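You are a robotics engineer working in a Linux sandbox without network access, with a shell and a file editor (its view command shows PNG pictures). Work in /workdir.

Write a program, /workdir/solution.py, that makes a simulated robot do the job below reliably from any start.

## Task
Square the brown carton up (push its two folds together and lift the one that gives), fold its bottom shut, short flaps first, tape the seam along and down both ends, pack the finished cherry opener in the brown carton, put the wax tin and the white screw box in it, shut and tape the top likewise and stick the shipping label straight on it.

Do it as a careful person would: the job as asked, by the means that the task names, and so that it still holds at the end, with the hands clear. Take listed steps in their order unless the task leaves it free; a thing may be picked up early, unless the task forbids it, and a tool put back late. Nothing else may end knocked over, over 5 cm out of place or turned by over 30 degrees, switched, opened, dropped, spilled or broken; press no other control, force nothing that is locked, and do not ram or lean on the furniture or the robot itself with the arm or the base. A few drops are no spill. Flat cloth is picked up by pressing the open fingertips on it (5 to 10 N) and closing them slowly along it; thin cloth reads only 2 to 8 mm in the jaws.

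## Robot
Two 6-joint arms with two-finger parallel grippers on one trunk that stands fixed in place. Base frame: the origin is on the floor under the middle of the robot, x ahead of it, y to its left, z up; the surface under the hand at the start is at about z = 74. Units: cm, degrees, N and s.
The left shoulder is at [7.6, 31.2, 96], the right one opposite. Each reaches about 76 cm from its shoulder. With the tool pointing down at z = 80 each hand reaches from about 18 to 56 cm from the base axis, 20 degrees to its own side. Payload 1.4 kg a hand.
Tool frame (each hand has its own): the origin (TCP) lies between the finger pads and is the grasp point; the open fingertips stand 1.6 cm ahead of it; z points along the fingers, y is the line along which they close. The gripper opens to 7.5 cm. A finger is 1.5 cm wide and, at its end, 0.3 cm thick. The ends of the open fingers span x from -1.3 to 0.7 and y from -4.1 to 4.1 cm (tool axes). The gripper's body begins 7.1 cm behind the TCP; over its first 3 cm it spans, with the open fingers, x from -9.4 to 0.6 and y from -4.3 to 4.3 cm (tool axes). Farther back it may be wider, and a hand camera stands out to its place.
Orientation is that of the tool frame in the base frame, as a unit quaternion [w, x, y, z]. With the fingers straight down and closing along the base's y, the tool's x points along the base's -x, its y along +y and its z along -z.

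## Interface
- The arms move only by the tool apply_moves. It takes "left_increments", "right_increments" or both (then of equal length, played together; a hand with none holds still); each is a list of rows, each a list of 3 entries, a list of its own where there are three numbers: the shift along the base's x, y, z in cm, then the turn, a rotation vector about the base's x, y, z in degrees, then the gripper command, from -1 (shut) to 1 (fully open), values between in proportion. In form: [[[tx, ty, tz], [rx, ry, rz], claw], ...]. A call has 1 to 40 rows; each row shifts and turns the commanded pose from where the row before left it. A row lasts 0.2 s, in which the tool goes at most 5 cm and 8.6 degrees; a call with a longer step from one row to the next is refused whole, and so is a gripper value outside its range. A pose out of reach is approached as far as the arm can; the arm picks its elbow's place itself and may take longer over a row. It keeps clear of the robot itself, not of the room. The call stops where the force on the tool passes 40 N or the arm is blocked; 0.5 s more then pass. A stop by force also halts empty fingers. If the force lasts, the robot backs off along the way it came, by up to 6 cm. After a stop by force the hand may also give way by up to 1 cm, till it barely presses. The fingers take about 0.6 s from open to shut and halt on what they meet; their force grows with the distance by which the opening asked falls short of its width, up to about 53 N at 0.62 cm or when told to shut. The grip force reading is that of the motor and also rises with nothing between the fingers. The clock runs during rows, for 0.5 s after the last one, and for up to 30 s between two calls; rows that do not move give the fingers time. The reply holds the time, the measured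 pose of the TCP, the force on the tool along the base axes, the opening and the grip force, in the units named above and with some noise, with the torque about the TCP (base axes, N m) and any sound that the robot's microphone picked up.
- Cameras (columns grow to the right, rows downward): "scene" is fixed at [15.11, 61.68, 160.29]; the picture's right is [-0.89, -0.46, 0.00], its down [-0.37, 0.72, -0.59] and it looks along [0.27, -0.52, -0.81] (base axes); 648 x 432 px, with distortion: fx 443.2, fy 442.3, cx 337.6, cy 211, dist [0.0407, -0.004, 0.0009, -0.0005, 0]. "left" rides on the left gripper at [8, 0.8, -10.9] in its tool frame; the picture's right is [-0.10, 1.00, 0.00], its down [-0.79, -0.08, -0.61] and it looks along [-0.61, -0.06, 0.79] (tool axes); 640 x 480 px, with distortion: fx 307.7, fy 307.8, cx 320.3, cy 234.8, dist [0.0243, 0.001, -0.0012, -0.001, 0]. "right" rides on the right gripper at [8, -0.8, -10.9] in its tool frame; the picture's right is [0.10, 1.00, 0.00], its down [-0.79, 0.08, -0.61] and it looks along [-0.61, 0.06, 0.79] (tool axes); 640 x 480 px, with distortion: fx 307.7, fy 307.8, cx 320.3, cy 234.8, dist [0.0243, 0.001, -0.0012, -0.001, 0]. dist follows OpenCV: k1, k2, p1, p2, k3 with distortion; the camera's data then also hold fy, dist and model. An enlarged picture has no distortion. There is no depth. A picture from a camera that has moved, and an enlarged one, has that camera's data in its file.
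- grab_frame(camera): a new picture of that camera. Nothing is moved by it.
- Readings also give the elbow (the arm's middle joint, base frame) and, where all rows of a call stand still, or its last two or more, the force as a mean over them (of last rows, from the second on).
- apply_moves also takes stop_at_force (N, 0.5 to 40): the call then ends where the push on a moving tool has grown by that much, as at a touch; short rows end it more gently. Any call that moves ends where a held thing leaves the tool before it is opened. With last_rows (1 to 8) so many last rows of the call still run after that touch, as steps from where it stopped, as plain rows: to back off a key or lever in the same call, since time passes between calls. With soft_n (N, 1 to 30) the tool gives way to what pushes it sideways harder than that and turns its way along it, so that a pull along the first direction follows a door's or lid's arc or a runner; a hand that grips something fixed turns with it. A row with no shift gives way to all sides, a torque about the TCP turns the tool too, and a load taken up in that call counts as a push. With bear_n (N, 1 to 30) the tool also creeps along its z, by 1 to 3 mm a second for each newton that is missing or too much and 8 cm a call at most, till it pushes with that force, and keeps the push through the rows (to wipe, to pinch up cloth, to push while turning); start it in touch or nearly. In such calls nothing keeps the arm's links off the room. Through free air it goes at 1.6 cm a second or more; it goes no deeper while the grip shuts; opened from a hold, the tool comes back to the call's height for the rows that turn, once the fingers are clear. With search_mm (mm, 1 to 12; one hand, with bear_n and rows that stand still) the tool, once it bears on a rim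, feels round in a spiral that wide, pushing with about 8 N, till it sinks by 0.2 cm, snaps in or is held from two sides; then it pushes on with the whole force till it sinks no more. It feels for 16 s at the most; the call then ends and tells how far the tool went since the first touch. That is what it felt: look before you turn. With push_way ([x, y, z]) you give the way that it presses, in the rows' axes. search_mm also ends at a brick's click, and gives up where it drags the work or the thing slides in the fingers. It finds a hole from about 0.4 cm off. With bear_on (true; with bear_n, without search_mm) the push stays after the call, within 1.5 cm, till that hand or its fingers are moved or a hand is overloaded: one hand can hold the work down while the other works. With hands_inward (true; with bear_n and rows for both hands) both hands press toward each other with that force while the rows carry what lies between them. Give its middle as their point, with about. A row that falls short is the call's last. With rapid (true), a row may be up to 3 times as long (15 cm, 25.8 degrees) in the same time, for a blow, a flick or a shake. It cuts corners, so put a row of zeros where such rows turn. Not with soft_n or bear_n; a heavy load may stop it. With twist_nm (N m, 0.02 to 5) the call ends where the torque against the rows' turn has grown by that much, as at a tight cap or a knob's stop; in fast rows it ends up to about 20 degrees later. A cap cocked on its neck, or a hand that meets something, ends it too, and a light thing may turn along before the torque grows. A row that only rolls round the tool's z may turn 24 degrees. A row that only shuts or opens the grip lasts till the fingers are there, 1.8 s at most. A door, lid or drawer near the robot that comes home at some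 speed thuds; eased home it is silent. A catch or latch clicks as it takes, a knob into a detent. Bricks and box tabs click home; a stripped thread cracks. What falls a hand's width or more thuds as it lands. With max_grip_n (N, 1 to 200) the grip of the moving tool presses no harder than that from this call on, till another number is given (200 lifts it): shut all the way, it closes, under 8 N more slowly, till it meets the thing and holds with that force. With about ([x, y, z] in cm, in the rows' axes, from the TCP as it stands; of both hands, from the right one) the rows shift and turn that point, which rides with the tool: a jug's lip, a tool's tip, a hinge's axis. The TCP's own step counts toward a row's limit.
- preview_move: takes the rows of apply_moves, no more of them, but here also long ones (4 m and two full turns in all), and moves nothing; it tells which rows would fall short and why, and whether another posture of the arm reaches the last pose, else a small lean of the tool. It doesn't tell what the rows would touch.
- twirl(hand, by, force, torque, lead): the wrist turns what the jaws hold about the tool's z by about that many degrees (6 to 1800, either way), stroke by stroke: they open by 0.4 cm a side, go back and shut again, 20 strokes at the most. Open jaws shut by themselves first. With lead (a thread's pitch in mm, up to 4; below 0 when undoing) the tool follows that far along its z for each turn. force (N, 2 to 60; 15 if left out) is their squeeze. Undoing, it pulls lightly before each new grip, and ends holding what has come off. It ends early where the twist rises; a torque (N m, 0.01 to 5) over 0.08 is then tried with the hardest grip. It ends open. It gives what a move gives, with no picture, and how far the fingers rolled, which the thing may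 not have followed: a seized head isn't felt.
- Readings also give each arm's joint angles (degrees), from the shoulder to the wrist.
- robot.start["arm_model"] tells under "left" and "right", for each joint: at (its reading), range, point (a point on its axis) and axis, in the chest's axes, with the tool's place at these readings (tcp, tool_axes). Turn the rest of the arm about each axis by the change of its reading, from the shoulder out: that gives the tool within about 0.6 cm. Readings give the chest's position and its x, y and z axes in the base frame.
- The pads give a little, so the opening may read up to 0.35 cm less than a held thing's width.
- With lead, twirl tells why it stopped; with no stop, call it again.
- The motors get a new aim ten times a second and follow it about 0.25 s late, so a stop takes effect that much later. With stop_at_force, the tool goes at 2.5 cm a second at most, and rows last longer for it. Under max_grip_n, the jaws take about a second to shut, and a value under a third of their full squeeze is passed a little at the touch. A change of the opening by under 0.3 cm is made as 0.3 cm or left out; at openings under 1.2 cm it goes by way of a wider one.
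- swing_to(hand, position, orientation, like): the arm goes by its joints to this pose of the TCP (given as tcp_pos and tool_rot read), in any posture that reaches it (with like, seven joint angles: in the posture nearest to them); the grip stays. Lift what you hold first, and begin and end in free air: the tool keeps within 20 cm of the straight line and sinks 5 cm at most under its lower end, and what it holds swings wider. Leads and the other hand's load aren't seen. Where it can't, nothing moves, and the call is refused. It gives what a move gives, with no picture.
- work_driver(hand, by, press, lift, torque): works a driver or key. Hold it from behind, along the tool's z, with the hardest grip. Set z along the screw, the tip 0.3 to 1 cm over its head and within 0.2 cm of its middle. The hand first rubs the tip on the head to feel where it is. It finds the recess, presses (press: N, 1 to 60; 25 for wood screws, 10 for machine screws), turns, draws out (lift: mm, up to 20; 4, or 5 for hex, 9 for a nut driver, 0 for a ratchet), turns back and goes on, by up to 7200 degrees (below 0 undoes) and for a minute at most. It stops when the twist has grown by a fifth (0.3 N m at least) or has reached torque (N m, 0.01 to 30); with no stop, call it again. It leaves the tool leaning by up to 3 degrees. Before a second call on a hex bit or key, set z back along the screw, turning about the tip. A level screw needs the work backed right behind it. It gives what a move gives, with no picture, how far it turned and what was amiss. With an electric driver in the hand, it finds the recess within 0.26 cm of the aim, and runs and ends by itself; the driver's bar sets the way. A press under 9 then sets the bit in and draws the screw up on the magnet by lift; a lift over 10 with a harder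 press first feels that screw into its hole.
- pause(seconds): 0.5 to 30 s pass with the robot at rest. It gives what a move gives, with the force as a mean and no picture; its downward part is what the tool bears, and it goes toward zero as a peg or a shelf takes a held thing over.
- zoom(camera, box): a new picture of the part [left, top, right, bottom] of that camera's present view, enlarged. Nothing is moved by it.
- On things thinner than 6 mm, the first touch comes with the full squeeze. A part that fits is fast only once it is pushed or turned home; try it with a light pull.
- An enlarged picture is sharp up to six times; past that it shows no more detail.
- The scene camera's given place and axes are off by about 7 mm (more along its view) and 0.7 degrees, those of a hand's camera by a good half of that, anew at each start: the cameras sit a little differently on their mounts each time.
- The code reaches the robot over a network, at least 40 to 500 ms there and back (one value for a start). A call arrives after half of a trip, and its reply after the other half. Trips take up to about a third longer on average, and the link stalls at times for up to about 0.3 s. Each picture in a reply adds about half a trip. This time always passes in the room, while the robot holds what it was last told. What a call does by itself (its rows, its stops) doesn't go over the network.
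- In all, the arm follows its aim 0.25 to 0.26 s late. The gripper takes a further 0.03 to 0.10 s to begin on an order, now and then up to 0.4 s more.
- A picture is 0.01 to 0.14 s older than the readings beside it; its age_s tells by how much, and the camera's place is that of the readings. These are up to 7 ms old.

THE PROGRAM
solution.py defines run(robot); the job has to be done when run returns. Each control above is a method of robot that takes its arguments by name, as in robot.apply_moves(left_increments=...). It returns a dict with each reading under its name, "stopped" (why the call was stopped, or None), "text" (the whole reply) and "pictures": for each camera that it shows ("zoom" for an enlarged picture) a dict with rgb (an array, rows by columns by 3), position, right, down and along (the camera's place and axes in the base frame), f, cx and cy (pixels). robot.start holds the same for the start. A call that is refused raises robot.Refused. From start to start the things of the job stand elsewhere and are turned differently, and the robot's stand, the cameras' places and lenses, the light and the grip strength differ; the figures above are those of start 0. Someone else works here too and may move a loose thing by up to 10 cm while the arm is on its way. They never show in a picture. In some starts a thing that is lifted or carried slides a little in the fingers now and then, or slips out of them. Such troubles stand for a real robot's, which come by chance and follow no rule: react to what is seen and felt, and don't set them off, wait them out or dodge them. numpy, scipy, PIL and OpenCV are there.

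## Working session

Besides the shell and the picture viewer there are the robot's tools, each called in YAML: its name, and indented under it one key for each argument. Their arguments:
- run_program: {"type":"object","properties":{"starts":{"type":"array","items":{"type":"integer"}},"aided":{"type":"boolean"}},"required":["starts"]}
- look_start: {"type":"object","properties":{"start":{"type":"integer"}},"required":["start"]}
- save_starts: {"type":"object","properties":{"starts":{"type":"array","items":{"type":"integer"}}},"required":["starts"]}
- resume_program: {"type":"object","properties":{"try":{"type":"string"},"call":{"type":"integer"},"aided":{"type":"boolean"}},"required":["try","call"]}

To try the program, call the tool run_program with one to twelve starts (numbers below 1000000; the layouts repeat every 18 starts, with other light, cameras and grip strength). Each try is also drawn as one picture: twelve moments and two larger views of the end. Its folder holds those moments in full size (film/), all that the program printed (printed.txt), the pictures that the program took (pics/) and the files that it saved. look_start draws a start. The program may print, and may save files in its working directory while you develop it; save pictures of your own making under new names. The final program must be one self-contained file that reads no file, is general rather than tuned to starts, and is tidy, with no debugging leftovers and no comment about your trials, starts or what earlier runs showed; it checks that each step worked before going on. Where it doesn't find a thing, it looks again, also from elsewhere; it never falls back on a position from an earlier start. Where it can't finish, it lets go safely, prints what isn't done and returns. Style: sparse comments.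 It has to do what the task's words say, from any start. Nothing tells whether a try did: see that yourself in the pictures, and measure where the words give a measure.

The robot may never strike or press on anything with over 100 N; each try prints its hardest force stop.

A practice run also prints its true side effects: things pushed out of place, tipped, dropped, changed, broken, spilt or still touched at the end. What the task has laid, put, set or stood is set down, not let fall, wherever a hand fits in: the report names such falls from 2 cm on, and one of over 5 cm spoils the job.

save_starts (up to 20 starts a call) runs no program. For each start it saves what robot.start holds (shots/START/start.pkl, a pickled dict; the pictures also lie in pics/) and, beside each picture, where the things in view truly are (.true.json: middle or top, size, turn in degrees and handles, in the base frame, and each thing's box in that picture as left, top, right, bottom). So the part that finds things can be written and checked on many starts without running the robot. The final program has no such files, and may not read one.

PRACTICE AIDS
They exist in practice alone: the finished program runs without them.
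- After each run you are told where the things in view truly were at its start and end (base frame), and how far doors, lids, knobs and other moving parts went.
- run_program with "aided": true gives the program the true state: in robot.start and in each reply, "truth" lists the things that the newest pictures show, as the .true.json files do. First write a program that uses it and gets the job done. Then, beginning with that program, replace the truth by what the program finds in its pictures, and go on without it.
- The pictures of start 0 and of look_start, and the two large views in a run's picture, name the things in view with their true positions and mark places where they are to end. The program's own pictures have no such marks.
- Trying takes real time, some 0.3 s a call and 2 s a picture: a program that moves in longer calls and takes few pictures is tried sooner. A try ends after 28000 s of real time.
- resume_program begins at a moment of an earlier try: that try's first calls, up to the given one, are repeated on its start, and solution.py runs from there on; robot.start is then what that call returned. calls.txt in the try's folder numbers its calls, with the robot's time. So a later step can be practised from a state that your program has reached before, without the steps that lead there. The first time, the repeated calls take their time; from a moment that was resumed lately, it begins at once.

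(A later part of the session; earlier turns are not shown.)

```bash
cd /workdir && cat src/30_vision.py src/40_things.py src/50_eyes.py
```

```text
# ---------------------------------------------------------------- pictures

def hand_solids(opening):
    finger = np.array([(0.7, 0, 1.6), (-1.3, 0, 1.6), (-1.3, 0.4, 1.6), (0.7, 0.4, 1.6), (0.8, 0, -7.1),
                       (-9.4, 0, -7.1), (0.8, 2.8, -6.5), (0.8, 2.6, -4.5), (-4, 3, -5)]) + (0, opening / 2, 0)
    return [block((-9.5, 1.5), (-5.75, 5.75), (-14.7, -6.9))] + [Solid(HERE, finger * (1, s, 1), None) for s in (1, -1)]


class View:
    """An undistorted picture with the pose of its camera."""

    def __init__(self, picture, cast=(0, 0)):
        self.f, self.mid, self.cast = picture["f"], vec(picture["cx"], picture["cy"]), cast
        ideal = np.array([[self.f, 0, self.mid[0]], [0, self.f, self.mid[1]], [0, 0, 1]])
        lens = ideal.copy()
        lens[1, 1] = picture.get("fy", self.f)
        height, width = picture["rgb"].shape[:2]
        u, v = cv2.initUndistortRectifyMap(lens, np.array(picture.get("dist", [0.0] * 5)), None, ideal, (width, height), cv2.CV_32F)
        rgb = cv2.remap(np.ascontiguousarray(picture["rgb"]), u, v, cv2.INTER_LINEAR, borderMode=cv2.BORDER_REPLICATE)
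        self.rgb = cv2.GaussianBlur(rgb, (0, 0), 0.8)
        self.size = vec(width, height)
        self.hidden = self.rim = (u < 0) | (v < 0) | (u > width - 1) | (v > height - 1)
        ahead = unit(vec(*picture["along"]))
        down = unit(np.cross(ahead, picture["right"]))
        self.pose = at(*picture["position"])
        self.pose[:3, :3] = vec(np.cross(down, ahead), down, ahead)

    def tones(self):
        """Log ratios of red to green and of green to blue, and brightness."""
        r, g, b = cv2.split(np.log(self.rgb + np.float32(6)))
        return r - g - np.float32(self.cast[0]), g - b - np.float32(self.cast[1]), np.exp(np.maximum(np.maximum(r, g), b)) - 6

    def project(self, points):
        d = (points - pos(self.pose)) @ self.pose[:3, :3]
        return self.mid + self.f * d[..., :2] / np.maximum(d[..., 2:], 1e-3)

    def ray(self, uv):
        xy = (uv - self.mid) / self.f
        return along(self.pose, vec(xy[..., 0], xy[..., 1], 1))

    def paint(self, solids, grow=0):
        mask = np.zeros(self.rim.shape, np.uint8)
        for solid in solids:
            points = corners([solid])
            depth = (points - pos(self.pose)) @ self.pose[:3, 2] - 1
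            ahead, behind = points[depth > 0], points[depth <= 0]
            if len(ahead):
                share = depth[depth > 0][:, None] / (depth[depth > 0][:, None] - depth[depth <= 0])
                cuts = ahead[:, None] + (behind - ahead[:, None]) * share[..., None]
                uv = self.project(np.vstack([ahead, cuts.reshape(-1, 3)]))
                cv2.fillConvexPoly(mask, cv2.convexHull(np.round(uv * 8).astype(np.int32)), 1, shift=3)
        return (cv2.dilate(mask, np.ones((2 * grow + 1,) * 2, np.uint8)) if grow else mask) > 0

    def paint_balls(self, centres, radii):
        mask = np.zeros(self.rim.shape, np.uint8)
        depths = (centres - pos(self.pose)) @ self.pose[:3, 2]
        for uv, radius, depth in zip(self.project(centres), radii, depths):
            if depth > radius:
                cv2.circle(mask, (int(uv[0]), int(uv[1])), int(self.f * radius / depth) + 4, 1, -1)
        return mask > 0


def sample(image, uv, outside=0.0):
    places = np.clip(uv, -9, 9999).astype(np.float32).reshape(-1, uv.shape[-2], 2)
    got = cv2.remap(np.asarray(image, np.float32), places, None, cv2.INTER_LINEAR, borderValue=outside)
    return got.reshape(uv.shape[:-1] + image.shape[2:])


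def shown(views, colour, points):
    """For each point, how well the views that see it agree with a colour, and how many do see it."""
    total, count = 0, 0
    for view in views:
        uv = view.project(points)
        seen = sample(view.hidden, uv, 1.0) == 0
        total, count = total + seen * sample(colour(*view.tones()), uv), count + seen
    return total / np.maximum(count, 1), count


def outline(view, solids, pitch=6):
    """Points on the solids' common silhouette, as corner pairs and shares between them, with outward normals."""
    points = corners(solids)
    firsts = np.cumsum([0] + [len(s.corners) for s in solids])
    edges = np.vstack([s.edges + k for s, k in zip(solids, firsts)])
    span = norm(np.diff(view.project(points)[edges], axis=1)[:, 0], axis=1)
    count = np.clip(np.round(span / pitch), span > 2.5, 80).astype(int)
    pairs = np.repeat(edges, count, axis=0)
    share = np.concatenate([(np.arange(n) + 0.5) / max(n, 1) for n in count])[:, None]
    a, b = points[pairs[:, 0]], points[pairs[:, 1]]
    marks = a + (b - a) * share
    uv = view.project(marks)
    normal = unit((view.project(marks + (b - a) * 1e-3) - uv)[:, ::-1] * (1, -1))
    if not len(uv):
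        return pairs, share, normal
    one, other = sample(view.paint(solids), np.array([uv + 1.5 * normal, uv - 1.5 * normal]))
    keep = (np.abs(one - other) > 0.7) & ((marks - pos(view.pose)) @ view.pose[:3, 2] > 3)
    keep &= np.all((uv > 6) & (uv < view.size - 7), axis=1)
    return pairs[keep], share[keep], (normal * np.sign(other - one)[:, None])[keep]


def find_edges(view, score, uv, normal, reach):
    """How far along each normal the thing ends in the picture, whether it does, and whether that could be seen."""
    steps = np.arange(-reach - 4, reach + 5)
    lines = uv[:, None] + normal[:, None] * steps[:, None]
    inside, hidden = sample(score, lines) / 255, sample(view.hidden, lines, 1.0) > 0
    k = np.arange(4, len(steps) - 4)
    drop = (inside[:, k - 2] + inside[:, k - 3] - inside[:, k + 2] - inside[:, k + 3]) / 2
    drop[hidden[:, k - 4] | hidden[:, k] | hidden[:, k + 4]] = 0
    change = norm(np.gradient(sample(view.rgb, lines), axis=1), axis=2)
    sharp = change[:, k] / (change[:, k] + 15)
    best = np.argmax((drop > 0.4) * (drop + sharp) * (1 - 0.35 * np.abs(steps[k]) / reach), axis=1)
    rows = np.arange(len(uv))
    near = k[best][:, None] + np.arange(-2, 3)
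    weight = change[rows[:, None], near] ** 2 + 1e-6
    return (steps[near] * weight).sum(1) / weight.sum(1), drop[rows, best] > 0.4, ~hidden[:, reach:reach + 9].any(1)


def fit(views, model, guess, spread, reaches=(24, 14, 8, 4, 3), start=None):
    """Fit a model's silhouettes to pictures; model(x) gives solids by their colour and may move the cameras.

    Returns the parameters and the share of the visible outline that matches."""
    guess, spread = np.array(guess, float), np.array(spread, float)
    x = np.array(guess if start is None else start, float)
    free = np.flatnonzero(spread)
    scores = [(view, colour, (255 * colour(*view.tones())).astype(np.uint8)) for view in views for colour in model(x)]

    def seen(x):
        points = {colour: corners(solids) for colour, solids in model(x).items()}
        return [view.project(points[colour][pairs[:, 0]] * (1 - share) + points[colour][pairs[:, 1]] * share)
                for (view, colour, _), (pairs, share, _) in zip(scores, marks)]

    def across(x):
        return np.concatenate([(uv * mark[2]).sum(1) for uv, mark in zip(seen(x), marks)])

    for reach in reaches:
        parts = model(x)
        marks = [outline(view, parts[colour]) for view, colour, _ in scores]
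        found = [find_edges(view, score, uv, mark[2], reach)
                 for (view, _, score), uv, mark in zip(scores, seen(x), marks) if len(uv)]
        if not found:
            return x, 0.0
        gap, good, clear = (np.concatenate(part) for part in zip(*found))
        now = across(x)
        slope = np.column_stack([across(x + np.eye(len(x))[i] * spread[i] * 0.01) - now for i in free]) * 100
        step = np.zeros(len(free))
        for scale in (reach, reach / 2, reach / 4, reach / 4):
            weight = good / (1 + ((gap - slope @ step) / scale) ** 2) / (2 + reach / 2) ** 2
            step = np.linalg.solve(slope.T @ (slope * weight[:, None]) + np.eye(len(free)),
                                   slope.T @ (weight * gap) - (x - guess)[free] / spread[free])
        x[free] += step * spread[free]
    size = norm(np.ptp(corners(sum(model(x).values(), [])), axis=0))
    return x, np.sum(good & (np.abs(gap - slope @ step) < 0.7 * reach)) / max(clear.sum(), 2 * size)


def search(views, colour, solids, height, xs, ys, yaws, taken=(), count=3, cell=0.5):
    """The likeliest places (x, y, yaw) of a shape whose section at this height has a colour."""
    X, Y = np.meshgrid(np.arange(*xs, cell), np.arange(*ys, cell))
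    score, seen = shown(views, colour, vec(X, Y, height))
    for solid in taken:
        score[distance(vec(X, Y, np.c_[[0.5, 3]][..., None] + TABLE), solid).min(0) < 0.7] = 0
    plan = ((score - 0.4) * (seen > 0)).astype(np.float32)
    half = int(norm(corners(solids)[:, :2], axis=1).max() / cell) + 5
    matches = []
    for angle in yaws:
        shape = np.zeros((2 * half + 1,) * 2, np.float32)
        for solid in placed(rz(angle), solids):
            cv2.fillConvexPoly(shape, cv2.convexHull(np.round(corners([solid])[:, :2] / cell + half).astype(np.int32)), 1)
        ring = cv2.dilate(shape, np.ones((9, 9), np.uint8)) - cv2.dilate(shape, np.ones((3, 3), np.uint8))
        matches.append(cv2.filter2D(plan, -1, shape / shape.sum() - 0.7 * ring / ring.sum(), borderType=cv2.BORDER_CONSTANT))
    best, angles = np.max(matches, 0), np.argmax(matches, 0)
    places = []
    for _ in range(count):
        k = best.argmax()
        places.append(vec(X.flat[k], Y.flat[k], yaws[angles.flat[k]]))
        best[np.hypot(X - X.flat[k], Y - Y.flat[k]) < 4] = -9
    return places


# ---------------------------------------------------------------- things

TABLE = 74.0
TABLE_TOP = block((-90, 150), (-150, 150), (0, TABLE))


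def brown(red, yellow, bright):
    return ramp(red + yellow, 0.2, 0.36) * ramp(red, 0.0, 0.08) * ramp(bright, 25, 45)


def cherry(red, yellow, bright):
    return ramp(red, 0.24, 0.32) * ramp(red - 0.7 * yellow, 0, 0.06)


def green(red, yellow, bright):
    return ramp(-red, 0.03, 0.09) * ramp(yellow - red, 0.08, 0.16) * ramp(yellow, -0.08, 0)


def blue(red, yellow, bright):
    return ramp(-red - yellow, 0.25, 0.5) * ramp(-yellow, 0.05, 0.2)


def orange(red, yellow, bright):
    return ramp(yellow, 0.38, 0.5) * ramp(red, 0.16, 0.24)


def lemon(red, yellow, bright):
    return ramp(yellow - 2 * np.abs(red), 0.05, 0.25) * ramp(yellow, 0.25, 0.45)


def white(red, yellow, bright):
    return ramp(-np.abs(red) - np.abs(yellow), -0.24, -0.14) * ramp(bright, 105, 165)


def white_or_blue(red, yellow, bright):
    return (1 - green(red, yellow, bright)) * ramp(-red - yellow, -0.25, -0.12) * ramp(bright + 60 * np.minimum(yellow, 0), 55, 85)


def on_table(x):
    return at(x[0], x[1], TABLE) @ rz(x[2])


BOARD, FLAT = 0.36, 2
LONG, WIDE, HIGH, FLAP = 30.0, 16.4, 12.1, 8.3
LYING = WIDE / 2 + BOARD


def carton_solids(shear=90, bottom=(0, 0, 0, 0), top=(0, 0, 0, 0)):
    """The carton about its middle, front wall toward -z, bottom toward -x. Flap angles: front, left, back, right."""
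    wall, solids = at(0, (WIDE * sincos(shear)[1] - LONG) / 2, -WIDE / 2), []
    for i, (length, bend) in enumerate(((LONG, 180 - shear), (WIDE, shear)) * 2):
        half = HIGH / 2 - BOARD * (i % 2)
        solids.append(block((-HIGH / 2, HIGH / 2), (-0.1, length + 0.1), (-BOARD, 0), wall))
        for end, angles in ((-1, bottom), (1, top)):
            solids.append(block((0, end * FLAP), (0.15, length - 0.15), (-BOARD / 2, BOARD / 2),
                                wall @ at(end * half, 0, -BOARD / 2) @ ry(-end * angles[i])))
        wall = wall @ at(y=length) @ rx(bend)
    return solids


# The gun lying on its side plate: the roller stands on the origin, the handle points toward -x.
GUN_RISE, HANDLE_Y = 2.9, 3.45
HANDLE = prism([(HANDLE_Y + y, GUN_RISE + z) for s in (1, -1) for y, z in s * vec([1.1, 0.7, -0.7, -1.1], [1.45, 1.85, 1.85, 1.45])],
               -29.4, -16.8, rz(90) @ rx(90))
ROLL, HUB, ROLLER = drum(-10.6, 5.95, 5.4, 0.5, 5.3), drum(-10.6, 5.95, 3.4, 5.3, 5.4), drum(0, 0, 1.2, 0.5, 5.3, 10)
LEADER = prism([(-6.3, 9.1), (-6.4, 9), (-1.1, -0.5), (-1, -0.4)], 0.5, 5.3)

OPENER_SIDE = np.array([(-13.9, 3), (-13, 5.5), (-11, 6.6), (-8, 7.25), (-5, 7), (-2, 6.3), (1, 5.1), (3.5, 3.9),
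                        (5.3, 2.55), (10, 2.45), (11.5, 3.3), (13, 3.1), (13.8, 2)])
OPENER = [prism(np.vstack([part, part[::-1] * (1, -1)]), 0, 1.9) for part in (OPENER_SIDE[:9], OPENER_SIDE[8:10], OPENER_SIDE[9:])]
TIN, BOX = drum(0, 0, 2.5, 0, 2.2), block((-2.75, 2.75), (-2, 2), (0, 2))
LABEL_RISE = 7.5
LABEL = block((-5.7, 5.7), (-3.8, 3.8), (LABEL_RISE, LABEL_RISE + 0.02))

# looks: solids by colour; mark: what is searched for first, and at which height; bulk: what the arms keep off.
Kind = namedtuple("Kind", "looks mark yaws bulk")
KINDS = {
    "table": Kind({green: [block((-31.5, 31.5), (-47.3, 47.3), (-0.02, 0))]}, None, [0],
                  [block((-150, 60), (-90, -47.3), (-60, 150)), block((32, 60), (-90, 90), (-60, 150)),
                   block((-14, 60), (47.3, 120), (-60, 16.5)), block((12, 60), (49, 120), (0, 34))]),
    "leaflet": Kind({white: [block((0, 0.3), (-21, 21), (0, 29.7), ry(27))]}, (white, [block((0, 2.5), (-21, 21), (0, 1))], 0),
                    np.arange(-24, 25, 3), [block((0, 12), (-21, 21), (0, 29.7), ry(27))]),
    "gun": Kind({blue: [HANDLE, HUB], orange: [ROLL]}, (blue, [HANDLE, HUB], 4.8), np.arange(0, 360, 5),
                [HANDLE, block((-6, 1.2), (-1.2, 4), (0, 5.8))]
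                + [block((-5, 5), (-2.7, 2.7), (0, 5.4), at(-10.6, 5.95) @ rz(angle)) for angle in (0, 60, 120)]),
    "opener": Kind({brown: OPENER}, None, np.arange(0, 360, 6), OPENER + [block((-6, -1), (-6.6, 6.6), (0, 4.1))]),
    "tin": Kind({lemon: [TIN]}, None, [0], [TIN]),
    "label": Kind({white: [LABEL]}, None, np.arange(-84, 91, 6), [LABEL]),
    "box": Kind({white_or_blue: [BOX]}, (white_or_blue, [BOX], 1), np.arange(0, 180, 15), [BOX]),
}
FEEDER = block((-3.3, 8.5), (-6, 6), (0, LABEL_RISE))


# ---------------------------------------------------------------- looking

# Varied postures of the right arm that face the table; the left arm takes their mirror images.
SURVEY = np.array([(7, 2, 116, 60, 11, -50), (66, -11, 153, -4, -43, -75), (50, 32, 79, 60, -9, 6),
                   (64, 25, 88, 78, -21, 99), (-4, -20, 152, 37, 56, 46), (0, -38, 116, 79, 31, 26)])
UNSEEN = [block((0, 100), (-60, 60), (0, 84)), block((48, 100), (-36, 31), (0, 101)), block((27, 100), (35, 90), (0, 95)),
          block((52, 100), (38, 90), (0, 108)), block((-90, 100), (-90, -42.5), (0, 200))]


class Eyes(Motion):
    """Finds things with the hand cameras."""

    def __init__(self, robot):
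        super().__init__(robot)
        for arm in self.arms:
            arm.camera = inv(arm.pose) @ View(robot.start["pictures"][arm.name]).pose
            arm.cast = np.zeros(2)
        self.place = {}

    def snap(self, arm):
        view = View(self.robot.grab_frame(camera=arm.name)["pictures"][arm.name], arm.cast)
        other = self.other(arm)
        view.arm, view.raw, view.opening, view.other = arm, arm.raw, arm.opening, (other.raw, other.opening)
        self.orient(view)
        return view

    def orient(self, view):
        """Place a view's camera and hide what the robot covers in it."""
        arm, other = view.arm, self.other(view.arm)
        hand = arm.tool(view.raw + arm.offset)
        view.pose = hand @ arm.camera
        raw, opening = view.other
        centres, radii = other.balls(raw + other.offset, opening)
        view.hidden = view.rim | view.paint(placed(hand, hand_solids(view.opening)) + [PLATFORM], 4)
        before = np.arange(BARE_ARM)
        if other.load:
            before = before[norm(centres[before] - pos(view.pose), axis=1) < norm(pos(other.pose - view.pose)) + 2]
        view.hidden |= view.paint_balls(centres[before], radii[before])

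    def find_fingertips(self, arm, views):
        """Set the camera's colour cast by the grey gripper, and its place by the two open fingertips."""
        arm.cast += np.median([[tone[420:, 250:390].mean() for tone in view.tones()[:2]] for view in views], 0)
        light = np.sort([view.rgb.max(2) for view in views], 0)[-3:].mean(0)
        view, tips = views[0], vec(0.35, [-4, 4], 1.6)
        view.pose, rays = arm.camera, []
        for u, v in view.project(tips).astype(int):
            patch = light[v - 50:v + 50, u - 60:u + 60]
            dark = patch < (np.percentile(patch, 2) + np.percentile(patch, 50)) / 2
            _, parts = cv2.connectedComponents(cv2.morphologyEx(dark.astype(np.uint8), cv2.MORPH_OPEN, np.ones((3, 3))))
            finger = np.argwhere(parts == np.bincount(parts[-1], dark[-1]).argmax())[:, ::-1]
            rays.append(view.ray(finger[finger[:, 1] < finger[:, 1].min() + 3].mean(0) + (u - 60, v - 50)))
        depths = np.linalg.lstsq(vec(-rays[0], rays[1]), tips[1] - tips[0], rcond=None)[0]
        moved = (tips - rays * depths[:, None]).mean(0) - pos(arm.camera)
        if norm(moved) < 2:
            arm.camera = at(*moved) @ arm.camera
        self.orient(view)

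    def calibrate(self, views):
        """Find the flat carton, and with it how each arm and camera truly stands."""
        for arm in self.arms:
            self.find_fingertips(arm, [view for view in views if view.arm is arm])
        for view in views:
            self.orient(view)
        flat, cameras = carton_solids(FLAT), [arm.camera for arm in self.arms]

        def model(x):
            for arm, camera, own in zip(self.arms, cameras, x[3:].reshape(2, -1)):
                arm.offset, arm.base, arm.camera = own[:6].copy(), at(*own[6:9]), turn(own[9:]) @ camera
            for view in views:
                view.pose = view.arm.tool(view.raw + view.arm.offset) @ view.arm.camera
            return {brown: placed(on_table(x) @ at(z=LYING), flat)}

        place = search(views, brown, flat, TABLE, (5, 90), (-60, 50), np.arange(-44, 45, 4), count=1, cell=1.0)[0]
        spread = np.r_[4, 4, 5, np.tile([2] * 6 + [0.5] * 6, 2)]
        x, match = fit(views, model, np.r_[place, np.zeros(24)], spread, (48, 36, 24, 14, 8, 5, 4))
        if match < 0.6:
            raise Trouble("the flat carton was not found")
        for view in views:
            self.orient(view)
        return x[:3]

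    def viewpoint(self, arm, points, span=(22, 34), way=EZ, cone=40, skip=()):
        """A hand pose whose camera sees some points, above the fingers, from about a given direction."""
        count, draw, points = 3000, self.random, np.atleast_2d(points)
        target = points.mean(0)
        out = unit(unit(way) + unit(draw.randn(count, 3)) * sincos(cone)[0] * draw.rand(count, 1) ** 0.4)
        eyes = target + out * draw.uniform(*span, (count, 1))
        facing = rz(np.degrees(np.arctan2(out[:, 1], out[:, 0]))) @ ry(180 + np.degrees(np.arccos(out[:, 2])))
        cameras = at(*eyes.T) @ facing @ rz(draw.uniform(0, 360, count)) @ rx(-19 if len(points) == 1 else -12)
        poses = cameras @ inv(arm.camera)
        rating = self.rate(arm, poses, room=4)
        sight = target + (eyes - target)[:, None] * np.linspace(0.2, 1, 12)[:, None]
        for solid in [PLATFORM] + [s for name, solids in self.room.items() if name not in skip for s in solids]:
            rating[distance(sight, solid).min(1) < 1.5] *= 0.3
        x, y, z = apply(inv(cameras), points).T
        framed = ((np.abs(x) < 0.95 * z) & (np.abs(y + 0.23 * z) < 0.47 * z)).mean(0)
        merit = rating + 2 * out @ unit(way) + 4 * framed - norm(arm.solve(poses)[0] - arm.q, axis=1) / 400
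        if rating.max() < 0.15:
            raise Trouble(f"the {arm.name} camera cannot be brought there")
        return poses[np.argmax(merit - 9 * (rating < 0.15))]

    def look(self, arm, target, *where, **how):
        self.travel(arm, self.viewpoint(arm, target, *where, **how))
        arm.idle = not arm.load
        return self.snap(arm)

    def note(self, name, pose):
        self.place[name] = pose
        self.room[name] = placed(pose, KINDS[name].bulk)

    def locate(self, name, views, middle, reach, least=0.5):
        """Note where a thing lies within a region of the table; False if the views do not show it there."""
        kind = KINDS[name]
        colour, solids = next(iter(kind.looks.items()))
        colour, solids, height = kind.mark or (colour, solids, corners(solids)[:, 2].max())
        taken = [s for other, parts in self.room.items() if other not in (name, "top", "table", "feeder", "unseen") for s in parts]
        xs, ys = vec(middle[:2] - reach, middle[:2] + reach)
        places = [vec(*pos(self.place[name])[:2], yaw(self.place[name]))] if name in self.place else []
        fits = [fit(views, lambda x: {c: placed(on_table(x), parts) for c, parts in kind.looks.items()},
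                    place, (2, 2, 10 if len(kind.yaws) > 1 else 0.5), (18, 12, 8, 5, 4))
                for place in places + search(views, colour, solids, TABLE + height, xs, ys, kind.yaws, taken)]
        place, match = max(fits, key=lambda f: f[1])
        if match > least:
            self.note(name, on_table(place))
        return match > least

    def find(self, name, arm):
        """Look at a thing's last place, then ever farther round."""
        table = pos(self.place["table"])
        last = pos(self.place.get(name, self.place["table"]) @ at(*corners(KINDS[name].bulk).mean(0)))
        targets = [last] * 2 + sorted(table + vec(*grid([-14, 16], [-34, 0, 34]), 2), key=lambda p: norm(p - last))
        for k, target in enumerate(targets):
            eye = arm if k < 2 or abs(target[1]) < 20 else self.arms[int(target[1] < 0)]
            try:
                view = self.look(eye, target, (22, 34) if k == 0 else (32, 48), EZ - 0.2 * k % 0.6 * EX, 50, (name, "feeder"))
            except Trouble:
                continue
            if self.locate(name, [view], target, 30, 0.55):
                return self.place[name]
        raise Trouble(f"the {name} was not found")

    def survey(self):
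        self.room, views = {"unseen": UNSEEN, "top": [TABLE_TOP]}, []
        for arm in self.arms:
            self.rest(arm)
        for arm in self.arms:
            for q in SURVEY * vec(-arm.side, 1, 1, 1, -arm.side, -arm.side):
                self.travel(arm, arm.tool(q))
                views.append(self.snap(arm))
            for x in (36, 64):
                views.append(self.look(arm, vec(x, 35 * arm.side - 4, TABLE), (36, 50), cone=50, skip=("unseen",)))
            self.rest(arm)
        carton = self.calibrate(views)
        self.room["carton"] = placed(on_table(carton) @ at(z=LYING), carton_solids(FLAT))
        if not self.locate("table", views, vec(50, 0), vec(50, 70), 0.15):
            raise Trouble("the table's edges were not found")
        found = {name: self.locate(name, views, pos(self.place["table"]), vec(33, 47), 0.45) for name in list(KINDS)[1:]}
        if found["leaflet"]:
            del self.room["unseen"]
        for name in found:
            if not found[name]:
                self.find(name, self.left)
        self.room.pop("unseen", None)
        self.room["feeder"] = placed(self.place["label"], [FEEDER])
        return carton
```

```bash
cd /workdir && cat src/60_carton.py
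```

```text
# ---------------------------------------------------------------- the carton

WORK_SPOT = vec(37, 0)
RISE = {1: HIGH / 2 + FLAP, 0: LYING, -1: HIGH / 2 + BOARD}  # by quarter turns: bottom up, lying, upright
SHEAR, FLAPS = 3, slice(4, 8)
# A long flap's angle, and the push inward and downward that it takes there.
CREASE = np.array([(0, 10, 20, 30, 45, 60, 75, 90), (1, 4, 6.5, 8, 8, 6, 3, 0), (0, 0.7, 2.3, 4.5, 5.5, 5.5, 6, 9)])
FORK = 2.0  # with one fingertip on the table, this opening sets the other level with the raised fold


def lean(arm, pitch, inward, camera=1):
    """A hand set by its fingertips, leaning in from its own side, the camera outside (1) or inside (-1)."""
    return ry(pitch) @ rz(-arm.side * inward) @ ry(90) @ rz(90 * arm.side * camera) @ BY_TIP


def lower_fold(shear, x):
    return at(x, (LONG + WIDE * sincos(shear)[1]) / 2)


def edge_points(solids):
    ends = np.vstack([corners([solid])[solid.edges] for solid in solids])
    points = np.linspace(ends[:, 0], ends[:, 1], 7).reshape(-1, 3)
    return points[np.unique(np.round(points / 1.5), axis=0, return_index=True)[1]]


class Carton(Eyes):
    """Shapes and turns the carton. Its state: x, y, yaw, shear, and the four flaps of the end in work."""

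    def __init__(self, robot):
        super().__init__(robot)
        self.state, self.turns, self.sealed, self.packed = None, 0, False, {}

    def look_round(self):
        self.state = np.r_[self.survey(), FLAT, np.zeros(4)]

    def shape(self, shear, flaps):
        return carton_solids(shear, *(([90] * 4, flaps) if self.sealed else (flaps, [0] * 4)))

    def standing(self, state, turns):
        return placed(on_table(state) @ at(z=RISE[turns]) @ ry(90 * turns), self.shape(state[SHEAR], state[FLAPS]))

    def note_carton(self, part=slice(0), value=0):
        self.state[part] = value
        self.room["carton"] = self.standing(self.state, self.turns)
        for name, pose in self.packed.items():
            self.room["carton"] += placed(on_table(self.state) @ pose, KINDS[name].bulk)

    @property
    def mouth(self):
        """The middle of the upper end, at the long flaps' hinges."""
        return on_table(self.state) @ at(z=RISE[self.turns] + HIGH / 2)

    def long_flap(self, side):
        return 5 + side * self.turns

    def fit_carton(self, views, state, turns, reaches=(36, 24, 14, 8, 5, 4)):
        spread = np.r_[3, 3, 8, 1 if self.sealed else 3 if turns else 15, np.where(state[FLAPS] > 80, 1, 15 if turns else 3)]
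        return fit(views, lambda x: {brown: self.standing(x, turns)}, state, spread, reaches)

    def see_carton(self, *doubts, glances=()):
        """Measure the carton and return the views; doubts are other states, as (part, value), that it may be in."""
        states = [self.state] + [self.state.copy() for _ in doubts]
        for state, (part, value) in zip(states[1:], doubts):
            state[part] = value
        shifts = sorted(vec(*grid([0, -8, 8], [0, -8, 8])), key=norm)
        for span in ((32, 46), (40, 55)):
            points = corners(self.room["carton"])
            views = [self.look(arm, points, span, vec(-0.3, 0.6 * arm.side, 0.9), 40, ("carton",)) for arm in self.arms if not arm.load]
            best = 0, self.state, self.turns
            for shift in shifts:
                for turns in sorted(RISE, key=lambda k: k != self.turns):
                    for state in states if best[0] < 0.7 else []:
                        state, match = self.fit_carton([*views, *glances], np.r_[state[:2] + shift, state[2:]], turns)
                        best = max(best, (match - 0.1 * (turns != self.turns), state, turns), key=lambda b: b[0])
            if best[0] > 0.55:
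                _, self.state, self.turns = best
                self.note_carton()
                return [*views, *glances]
        raise Trouble("the carton was not found")

    def confirm_carton(self):
        """A last glance from where the hands hover."""
        state, match = self.fit_carton([self.snap(arm) for arm in self.arms if not arm.load], self.state, self.turns, (30, 16, 10, 7))
        if match < 0.4 or norm((state[:2] - self.state[:2]) * (1, 0.5)) > 1.4:
            raise Trouble("the carton is not where it was")

    def gap(self, points, skip=("carton",)):
        """The least gap between each stack of points and what stands on or over the table."""
        solids = [PLATFORM] + [s for name, parts in self.room.items() if name not in ("top", *skip) for s in parts]
        return np.min([distance(points, solid).min(-1) for solid in solids], 0)

    def fold_pose(self, arm, frame, shear, gap=0, fork=FORK):
        """The left fingertips on the lower fold, which is the frame's origin; the right ones on the fold that rises."""
        if arm is self.left:
            slant = np.interp(shear, (20, 95, 120), (22, 35, 58))
            return frame @ at(0, 0.3 + gap, 0.15 + 0.7 * ramp(shear, 25, 50)) @ rx(-slant) @ DOWN @ BY_TIP
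        s, c = sincos(shear)
        fold = frame @ at(0, -LONG - WIDE * c - gap, BOARD + WIDE * s - (0 if fork else 0.7))
        return fold @ rx(np.interp(shear, (12, 110), (21, 50)) if fork else 5) @ DOWN @ BY_TIP @ at(y=-fork / 2 - 0.3)

    def rate_folds(self, frames, shears, fork=FORK):
        return np.min([self.rate(arm, self.fold_pose(arm, frames[:, None], vec(*shears), 0.9, fork), 1.5,
                                 skip=("carton", "arms", "top"), width=width) for arm, width in zip(self.arms, (0, fork))], (0, 2))

    def along_folds(self, shears, fork):
        """Where along the folds the hands have most room."""
        xs = np.linspace(-5, 5, 11)
        return xs[np.argmax(self.rate_folds(on_table(self.state) @ lower_fold(shears[0], xs), shears, fork) - np.abs(xs) / 40)]

    def pinch(self, frames, shear, force, press=0, gap=0):
        s, c = sincos(shear)
        push = unit(vec(0, LONG + WIDE * c, -WIDE * s)) * vec(force)
        self.move(self.left.way(self.fold_pose(self.left, frames, shear, gap), vec(0, -push[..., 1], -press)),
                  self.right.way(self.fold_pose(self.right, frames, shear, gap, self.right.width), push), step=0.8)

    def take_folds(self, shear, fork, x):
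        """Set the fingertips against both folds; returns the lower fold's frame."""
        frame = on_table(self.state) @ lower_fold(shear, x)
        for arm, width in zip(self.arms, (0, fork)):
            self.travel(arm, at(z=7) @ self.fold_pose(arm, frame, shear, 0.9, fork), width)
        self.confirm_carton()
        self.pinch(frame, shear, 0, 1.5, 0.9)
        if max((arm.pose - arm.goal)[2, 3] for arm in self.arms) > 0.9:
            raise Trouble("a fingertip came down on something")
        self.pinch(frame @ at(y=0.9), shear, vec(0, 7), 1)
        return frame @ at(y=0.9)

    def leave_folds(self, frame, shear, x):
        self.note_carton(slice(4), (*pos(frame @ inv(lower_fold(shear, x)))[:2], yaw(frame), shear))
        self.move(*[arm.way(at(0, arm.side, [1, 3]) @ arm.goal) for arm in self.arms])

    def square_up(self):
        doubts = (SHEAR, FLAT), (SHEAR, 30), (SHEAR, 60), (SHEAR, 88)
        self.see_carton(*doubts)
        if self.state[SHEAR] < 7:
            self.slide_flat()
        if self.state[SHEAR] < 81:
            self.bend_walls(FLAT if self.state[SHEAR] < 7 else self.state[SHEAR])
            self.see_carton(*doubts)
        if self.state[SHEAR] < 81:
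            raise Trouble("the carton is not square")

    def slide_flat(self):
        """Bring the flat carton to where there is room to raise it."""
        x = self.along_folds([FLAT], 0)
        spots = on_table(np.c_[self.state[:3], grid(np.arange(29, 44), self.state[1] + np.arange(-10, 11), np.arange(-8, 9, 4))])
        sweep = edge_points(placed(at(z=LYING), carton_solids(FLAT)) + placed(at(0, WIDE / 2, LYING), carton_solids()))
        merit = np.min([np.max([self.rate_folds(spots @ lower_fold(FLAT, u), (FLAT, 30, 60)) for u in (-5, 0, 2.5, 5)], 0),
                        self.rate_folds(spots @ lower_fold(FLAT, x), [FLAT], 0) + 0.3, self.gap(apply(spots, sweep)) / 2], 0)
        k = np.argmax(merit - (norm(pos(spots)[:, :2] - (WORK_SPOT[0], self.state[1]), axis=1) + np.abs(yaw(spots))) / 50)
        if merit[0] < merit[k] - 0.2:
            first, last = self.take_folds(FLAT, 0, x), spots[k] @ lower_fold(FLAT, x)
            self.pinch(at(z=[0.7, 0.7, 0, 0]) @ [first, last, last, last], FLAT, vec(7, 7, 7, 0))
            self.leave_folds(last, FLAT, x)
            self.see_carton((SHEAR, 30))

    def bend_walls(self, shear):
        """Push the two folds together, lift the one that gives, and bend the walls past square, since they spring back."""
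        x = self.along_folds((shear, 30, 60), FORK)
        frame = self.take_folds(shear, FORK, x)
        squeeze = (10, 20, 35, 60, 130), (20, 14, 9, 7, 5)
        angles = np.linspace(shear, max(shear, 45), 14)
        self.pinch(frame, angles, np.interp(angles, *squeeze), 2 * ramp(angles, 35, 15))
        if norm(pos(self.left.pose - self.right.pose)) > norm(pos(self.left.goal - self.right.goal)) + 2.2:
            self.pinch(frame, angles[::-1], 6)
            raise Trouble("the folds did not give")

        shifts = np.arange(-14.0, 1)
        merit = np.minimum(self.rate_folds(at(y=shifts) @ frame, [130]), self.rate_folds(at(0, shifts, 3) @ frame, [86]))
        shift = shifts[np.argmax(merit - np.abs(frame[1, 3] - LONG / 2 + shifts - WORK_SPOT[1]) / 25)]
        angles = np.linspace(angles[-1], 127, 20)
        frames = at(y=shift * ramp(angles, angles[0], 108)) @ frame
        self.pinch(frames, angles, np.interp(angles, *squeeze))
        self.pause(7)
        self.pinch(frames[-1], vec(116, 106, 96, 86), vec(4, 3, 2, 0))
        self.leave_folds(frames[-1], 88, x)

    def best_spot(self, near, turns):
        """The nearest spot that leaves room round the square carton."""
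        shifts = vec(*grid(np.arange(-8, 3, 0.5), np.arange(-4, 5)), 0)
        points = edge_points(self.standing(np.r_[near[:2], 0, 90, self.state[FLAPS]], turns))
        merit = np.minimum(self.gap(points + shifts[:, None]), 3) - 0.1 * norm(shifts, axis=1)
        return vec(*near[:2], 0) + shifts[merit.argmax()]

    def centre_carton(self, within=2.5):
        self.slide_carton(self.best_spot(WORK_SPOT, self.turns), within)

    def slide_carton(self, spot, within):
        if norm(spot[:2] - self.state[:2]) > within or abs(self.state[2]) > 2.5 * within:
            self.carry(spot, self.turns)

    def turning_spots(self, near, turns):
        """Where the next quarter turn is best begun and ended."""
        best = (-9,)
        for spot in [near] + sorted(vec(*grid([34, 37, 40], [-6, -3, 0, 3])), key=lambda p: norm(p - WORK_SPOT)):
            if best[0] < 0.55:
                ends = self.best_spot(spot, self.turns), self.best_spot(spot, turns)
                best = max(best, (self.plan_carry(*ends, turns)[0], ends), key=lambda b: b[0])
        return best[1]

    def turn_carton(self, turns):
        self.see_carton()
        while self.turns != turns:
            wanted = self.turns + np.sign(turns - self.turns)
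            start, end = self.turning_spots(self.state, wanted)
            if self.plan_carry(self.state[:3], end, wanted)[0] < 0.4:
                self.slide_carton(start, 1)
            self.carry(end, wanted)
            if self.turns != wanted:
                raise Trouble("the carton did not turn over")

    def turn_upright(self):
        self.sealed = True
        self.note_carton(FLAPS, 0)
        self.turn_carton(-1)

    def plan_carry(self, start, end, turns):
        """How well both open hands can take the carton from spot to spot with at most a quarter turn, and their ways."""
        turning = turns - self.turns
        shares = vec(0, 0, 0.25, 0.5, 0.75, 1, 1)
        tilts, points = ry(90 * (self.turns + turning * shares)), edge_points(self.shape(90, self.state[FLAPS]))
        lift = vec(0, 2, 2, 2, 2, 2, 0) * abs(turning)
        path = on_table((start + np.outer(shares, end - start)).T) @ at(z=lift - apply(tilts, points)[..., 2].min(1)) @ tilts
        shifts = np.arange(-6, 6.1, 0.5)[:, None]
        gaps = np.minimum(self.gap(apply(at(shifts * (lift > 0)) @ path, points)), 2.5)
        shifts = shifts[(gaps - 0.1 * np.abs(shifts)).argmax(0), 0]
        path = at(shifts) @ path @ inv(tilts[3]) @ at(z=2.5 if turning else 1)

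        path = path[[0, 0, 0, 1, 2, 3, 4, 5, 6, 6, 6]]
        apart, squeeze = np.r_[2, np.zeros(9), 2], np.r_[0, 0, np.ones(7), 0, 0]
        pitch, inward, camera = grid(np.arange(50, 101, 5), (50, 56, 63, 72), (-1, 1))
        rating, ways = gaps.max(0).min() / 1.5, []
        for arm in self.arms:
            options = path @ at(y=arm.side * (LONG / 2 + 0.6 + apart)) @ lean(arm, pitch, inward + 2 * camera, camera)[:, None]
            push = squeeze[:, None] * (0.7 * EZ - 8 * arm.side * path[:, :3, 1])
            own, k = self.best(arm, options, push=push, skip=("carton", "arms"), width=OPEN)
            rating, ways = min(rating, own), ways + [(arm, options[k], push)]
        return rating, ways

    def carry(self, spot, turns):
        rating, ways = self.plan_carry(self.state[:3], spot, turns)
        if rating < -0.3:
            raise Trouble("there is no room to take hold of the carton")
        for arm, poses, _ in ways:
            self.travel(arm, poses[0], OPEN)
        self.confirm_carton()
        self.settle(*self.arms, within=0.3)
        self.move(*[arm.way(poses, push) for arm, poses, push in ways], step=1.0, spin=4)
        self.turns = turns
        self.note_carton(slice(3), spot)
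        self.see_carton()

    def fold_short_flaps(self):
        """Both at once, and far past level, since they spring back."""
        self.see_carton((slice(5, 8, 2), 50), (slice(5, 8, 2), 90))
        self.centre_carton()
        angles = np.r_[-15:165:10, 166]
        s, c = sincos(angles)
        ways = []
        for arm in self.arms:
            tips = at(0, arm.side * (LONG / 2 - 6 * s + 0.5 * c), 6 * c + 0.5 * s - 0.3)
            ways.append(self.mouth @ tips @ lean(arm, 85, np.interp(angles, (0, 60, 100, 135, 180), (50, 40, 30, 15, -3))))
            self.travel(arm, ways[-1][0], 0)
        self.confirm_carton()
        self.move(*[arm.way(way, along(self.mouth, vec(0, -2 * arm.side * c, -2 * s))) for arm, way in zip(self.arms, ways)], step=1.3)
        self.pause(6)
        self.move(*[arm.way(way[angles > 30][::-1]) for arm, way in zip(self.arms, ways)])
        self.note_carton(slice(5, 8, 2), 92)
        self.move(*[arm.way(at(0, 4 * arm.side, 2) @ arm.goal) for arm in self.arms])
        self.see_carton((5, 40), (7, 40), (slice(5, 8, 2), 40))
        if self.state[5:8:2].min() < 75:
            raise Trouble("a short flap stands up")

    def fold_long_flaps(self):
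        doubts = [(slice(4, 8, 2), angles) for angles in ((5, 5), (5, 50), (50, 5), (28, 28))]
        self.see_carton(*doubts)
        for side in (1, -1):
            flap = self.long_flap(side)
            if self.state[flap] < 42:
                self.centre_carton()
                self.see_carton((flap, 5), (flap, 28), glances=[self.crease(side, max(self.state[flap], 0))])
            if self.state[flap] < 42:
                raise Trouble("a long flap stands up")

    def crease(self, side, resting):
        """Fold the near (-1) or far (1) long flap with one hand, while the other props the opposite wall."""
        arm, prop = self.arms[::-side]
        angles = np.linspace(resting, 90, 13)
        (s, c), radius = sincos(angles), np.interp(angles, (45, 90), (6.45, 5.2))
        inward, height = radius * s - 0.3 * c, radius * c + 0.3 * s
        tips = self.mouth @ at(side * (LYING - np.r_[inward[0] - 4, inward, 5.6]), 0, np.r_[height[0], height, 7])
        push, press = (np.interp(angles, CREASE[0], row) * ramp(angles, resting, 1.8 * resting + 1) for row in CREASE[1:])
        overhang, slant = grid(np.arange(0, 41, 5), np.arange(25, 46, 5))
        options = tips @ lean(arm, 90 - side * overhang, slant)[:, None]
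        way = options[self.choose(arm, options, (np.abs(overhang - 30) + np.abs(slant - 35)) / 60, skip=("carton", "arms"), width=0)]
        hold = self.prop_poses(prop, -side, *arm.balls(arm.solve(way[::2])[0], 0))

        self.travel(prop, hold[0], 0)
        self.travel(arm, way[0], 0)
        self.confirm_carton()
        self.settle(*self.arms, within=0.3)
        self.move(arm.way(way[1:-1], along(self.mouth, vec(-side * push, 0, -press))),
                  prop.way(hold[1], along(self.mouth, vec(side * push, 0, 0))), step=0.9)
        self.pause(10)
        self.move(arm.way(way[-1]), prop.way(hold[0]))
        self.note_carton(self.long_flap(side), 52)
        return self.snap(arm)

    def prop_poses(self, arm, side, centres, radii):
        """Before and on the near or far wall, clear of the balls that the other arm sweeps."""
        pitch, slant, roll = grid(np.arange(30, 111, 10), np.arange(15, 76, 10), np.arange(0, 181, 30))
        spots = self.mouth @ at(side * (LYING + vec(2.5, 0.5)), 0, -1.5)
        options = spots @ (lean(arm, pitch, slant) @ at(*TIP) @ rz(-arm.side * roll) @ BY_TIP)[:, None]
        apart = ball_gap(*arm.balls(arm.solve(options[:, 1])[0], 0), centres.reshape(-1, 3), np.tile(radii, len(centres)))
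        return options[self.choose(arm, options, np.maximum(2 - apart, 0), push=-8 * side * EX, skip=("arms",), width=0, touch=("carton",), room=1)]
```

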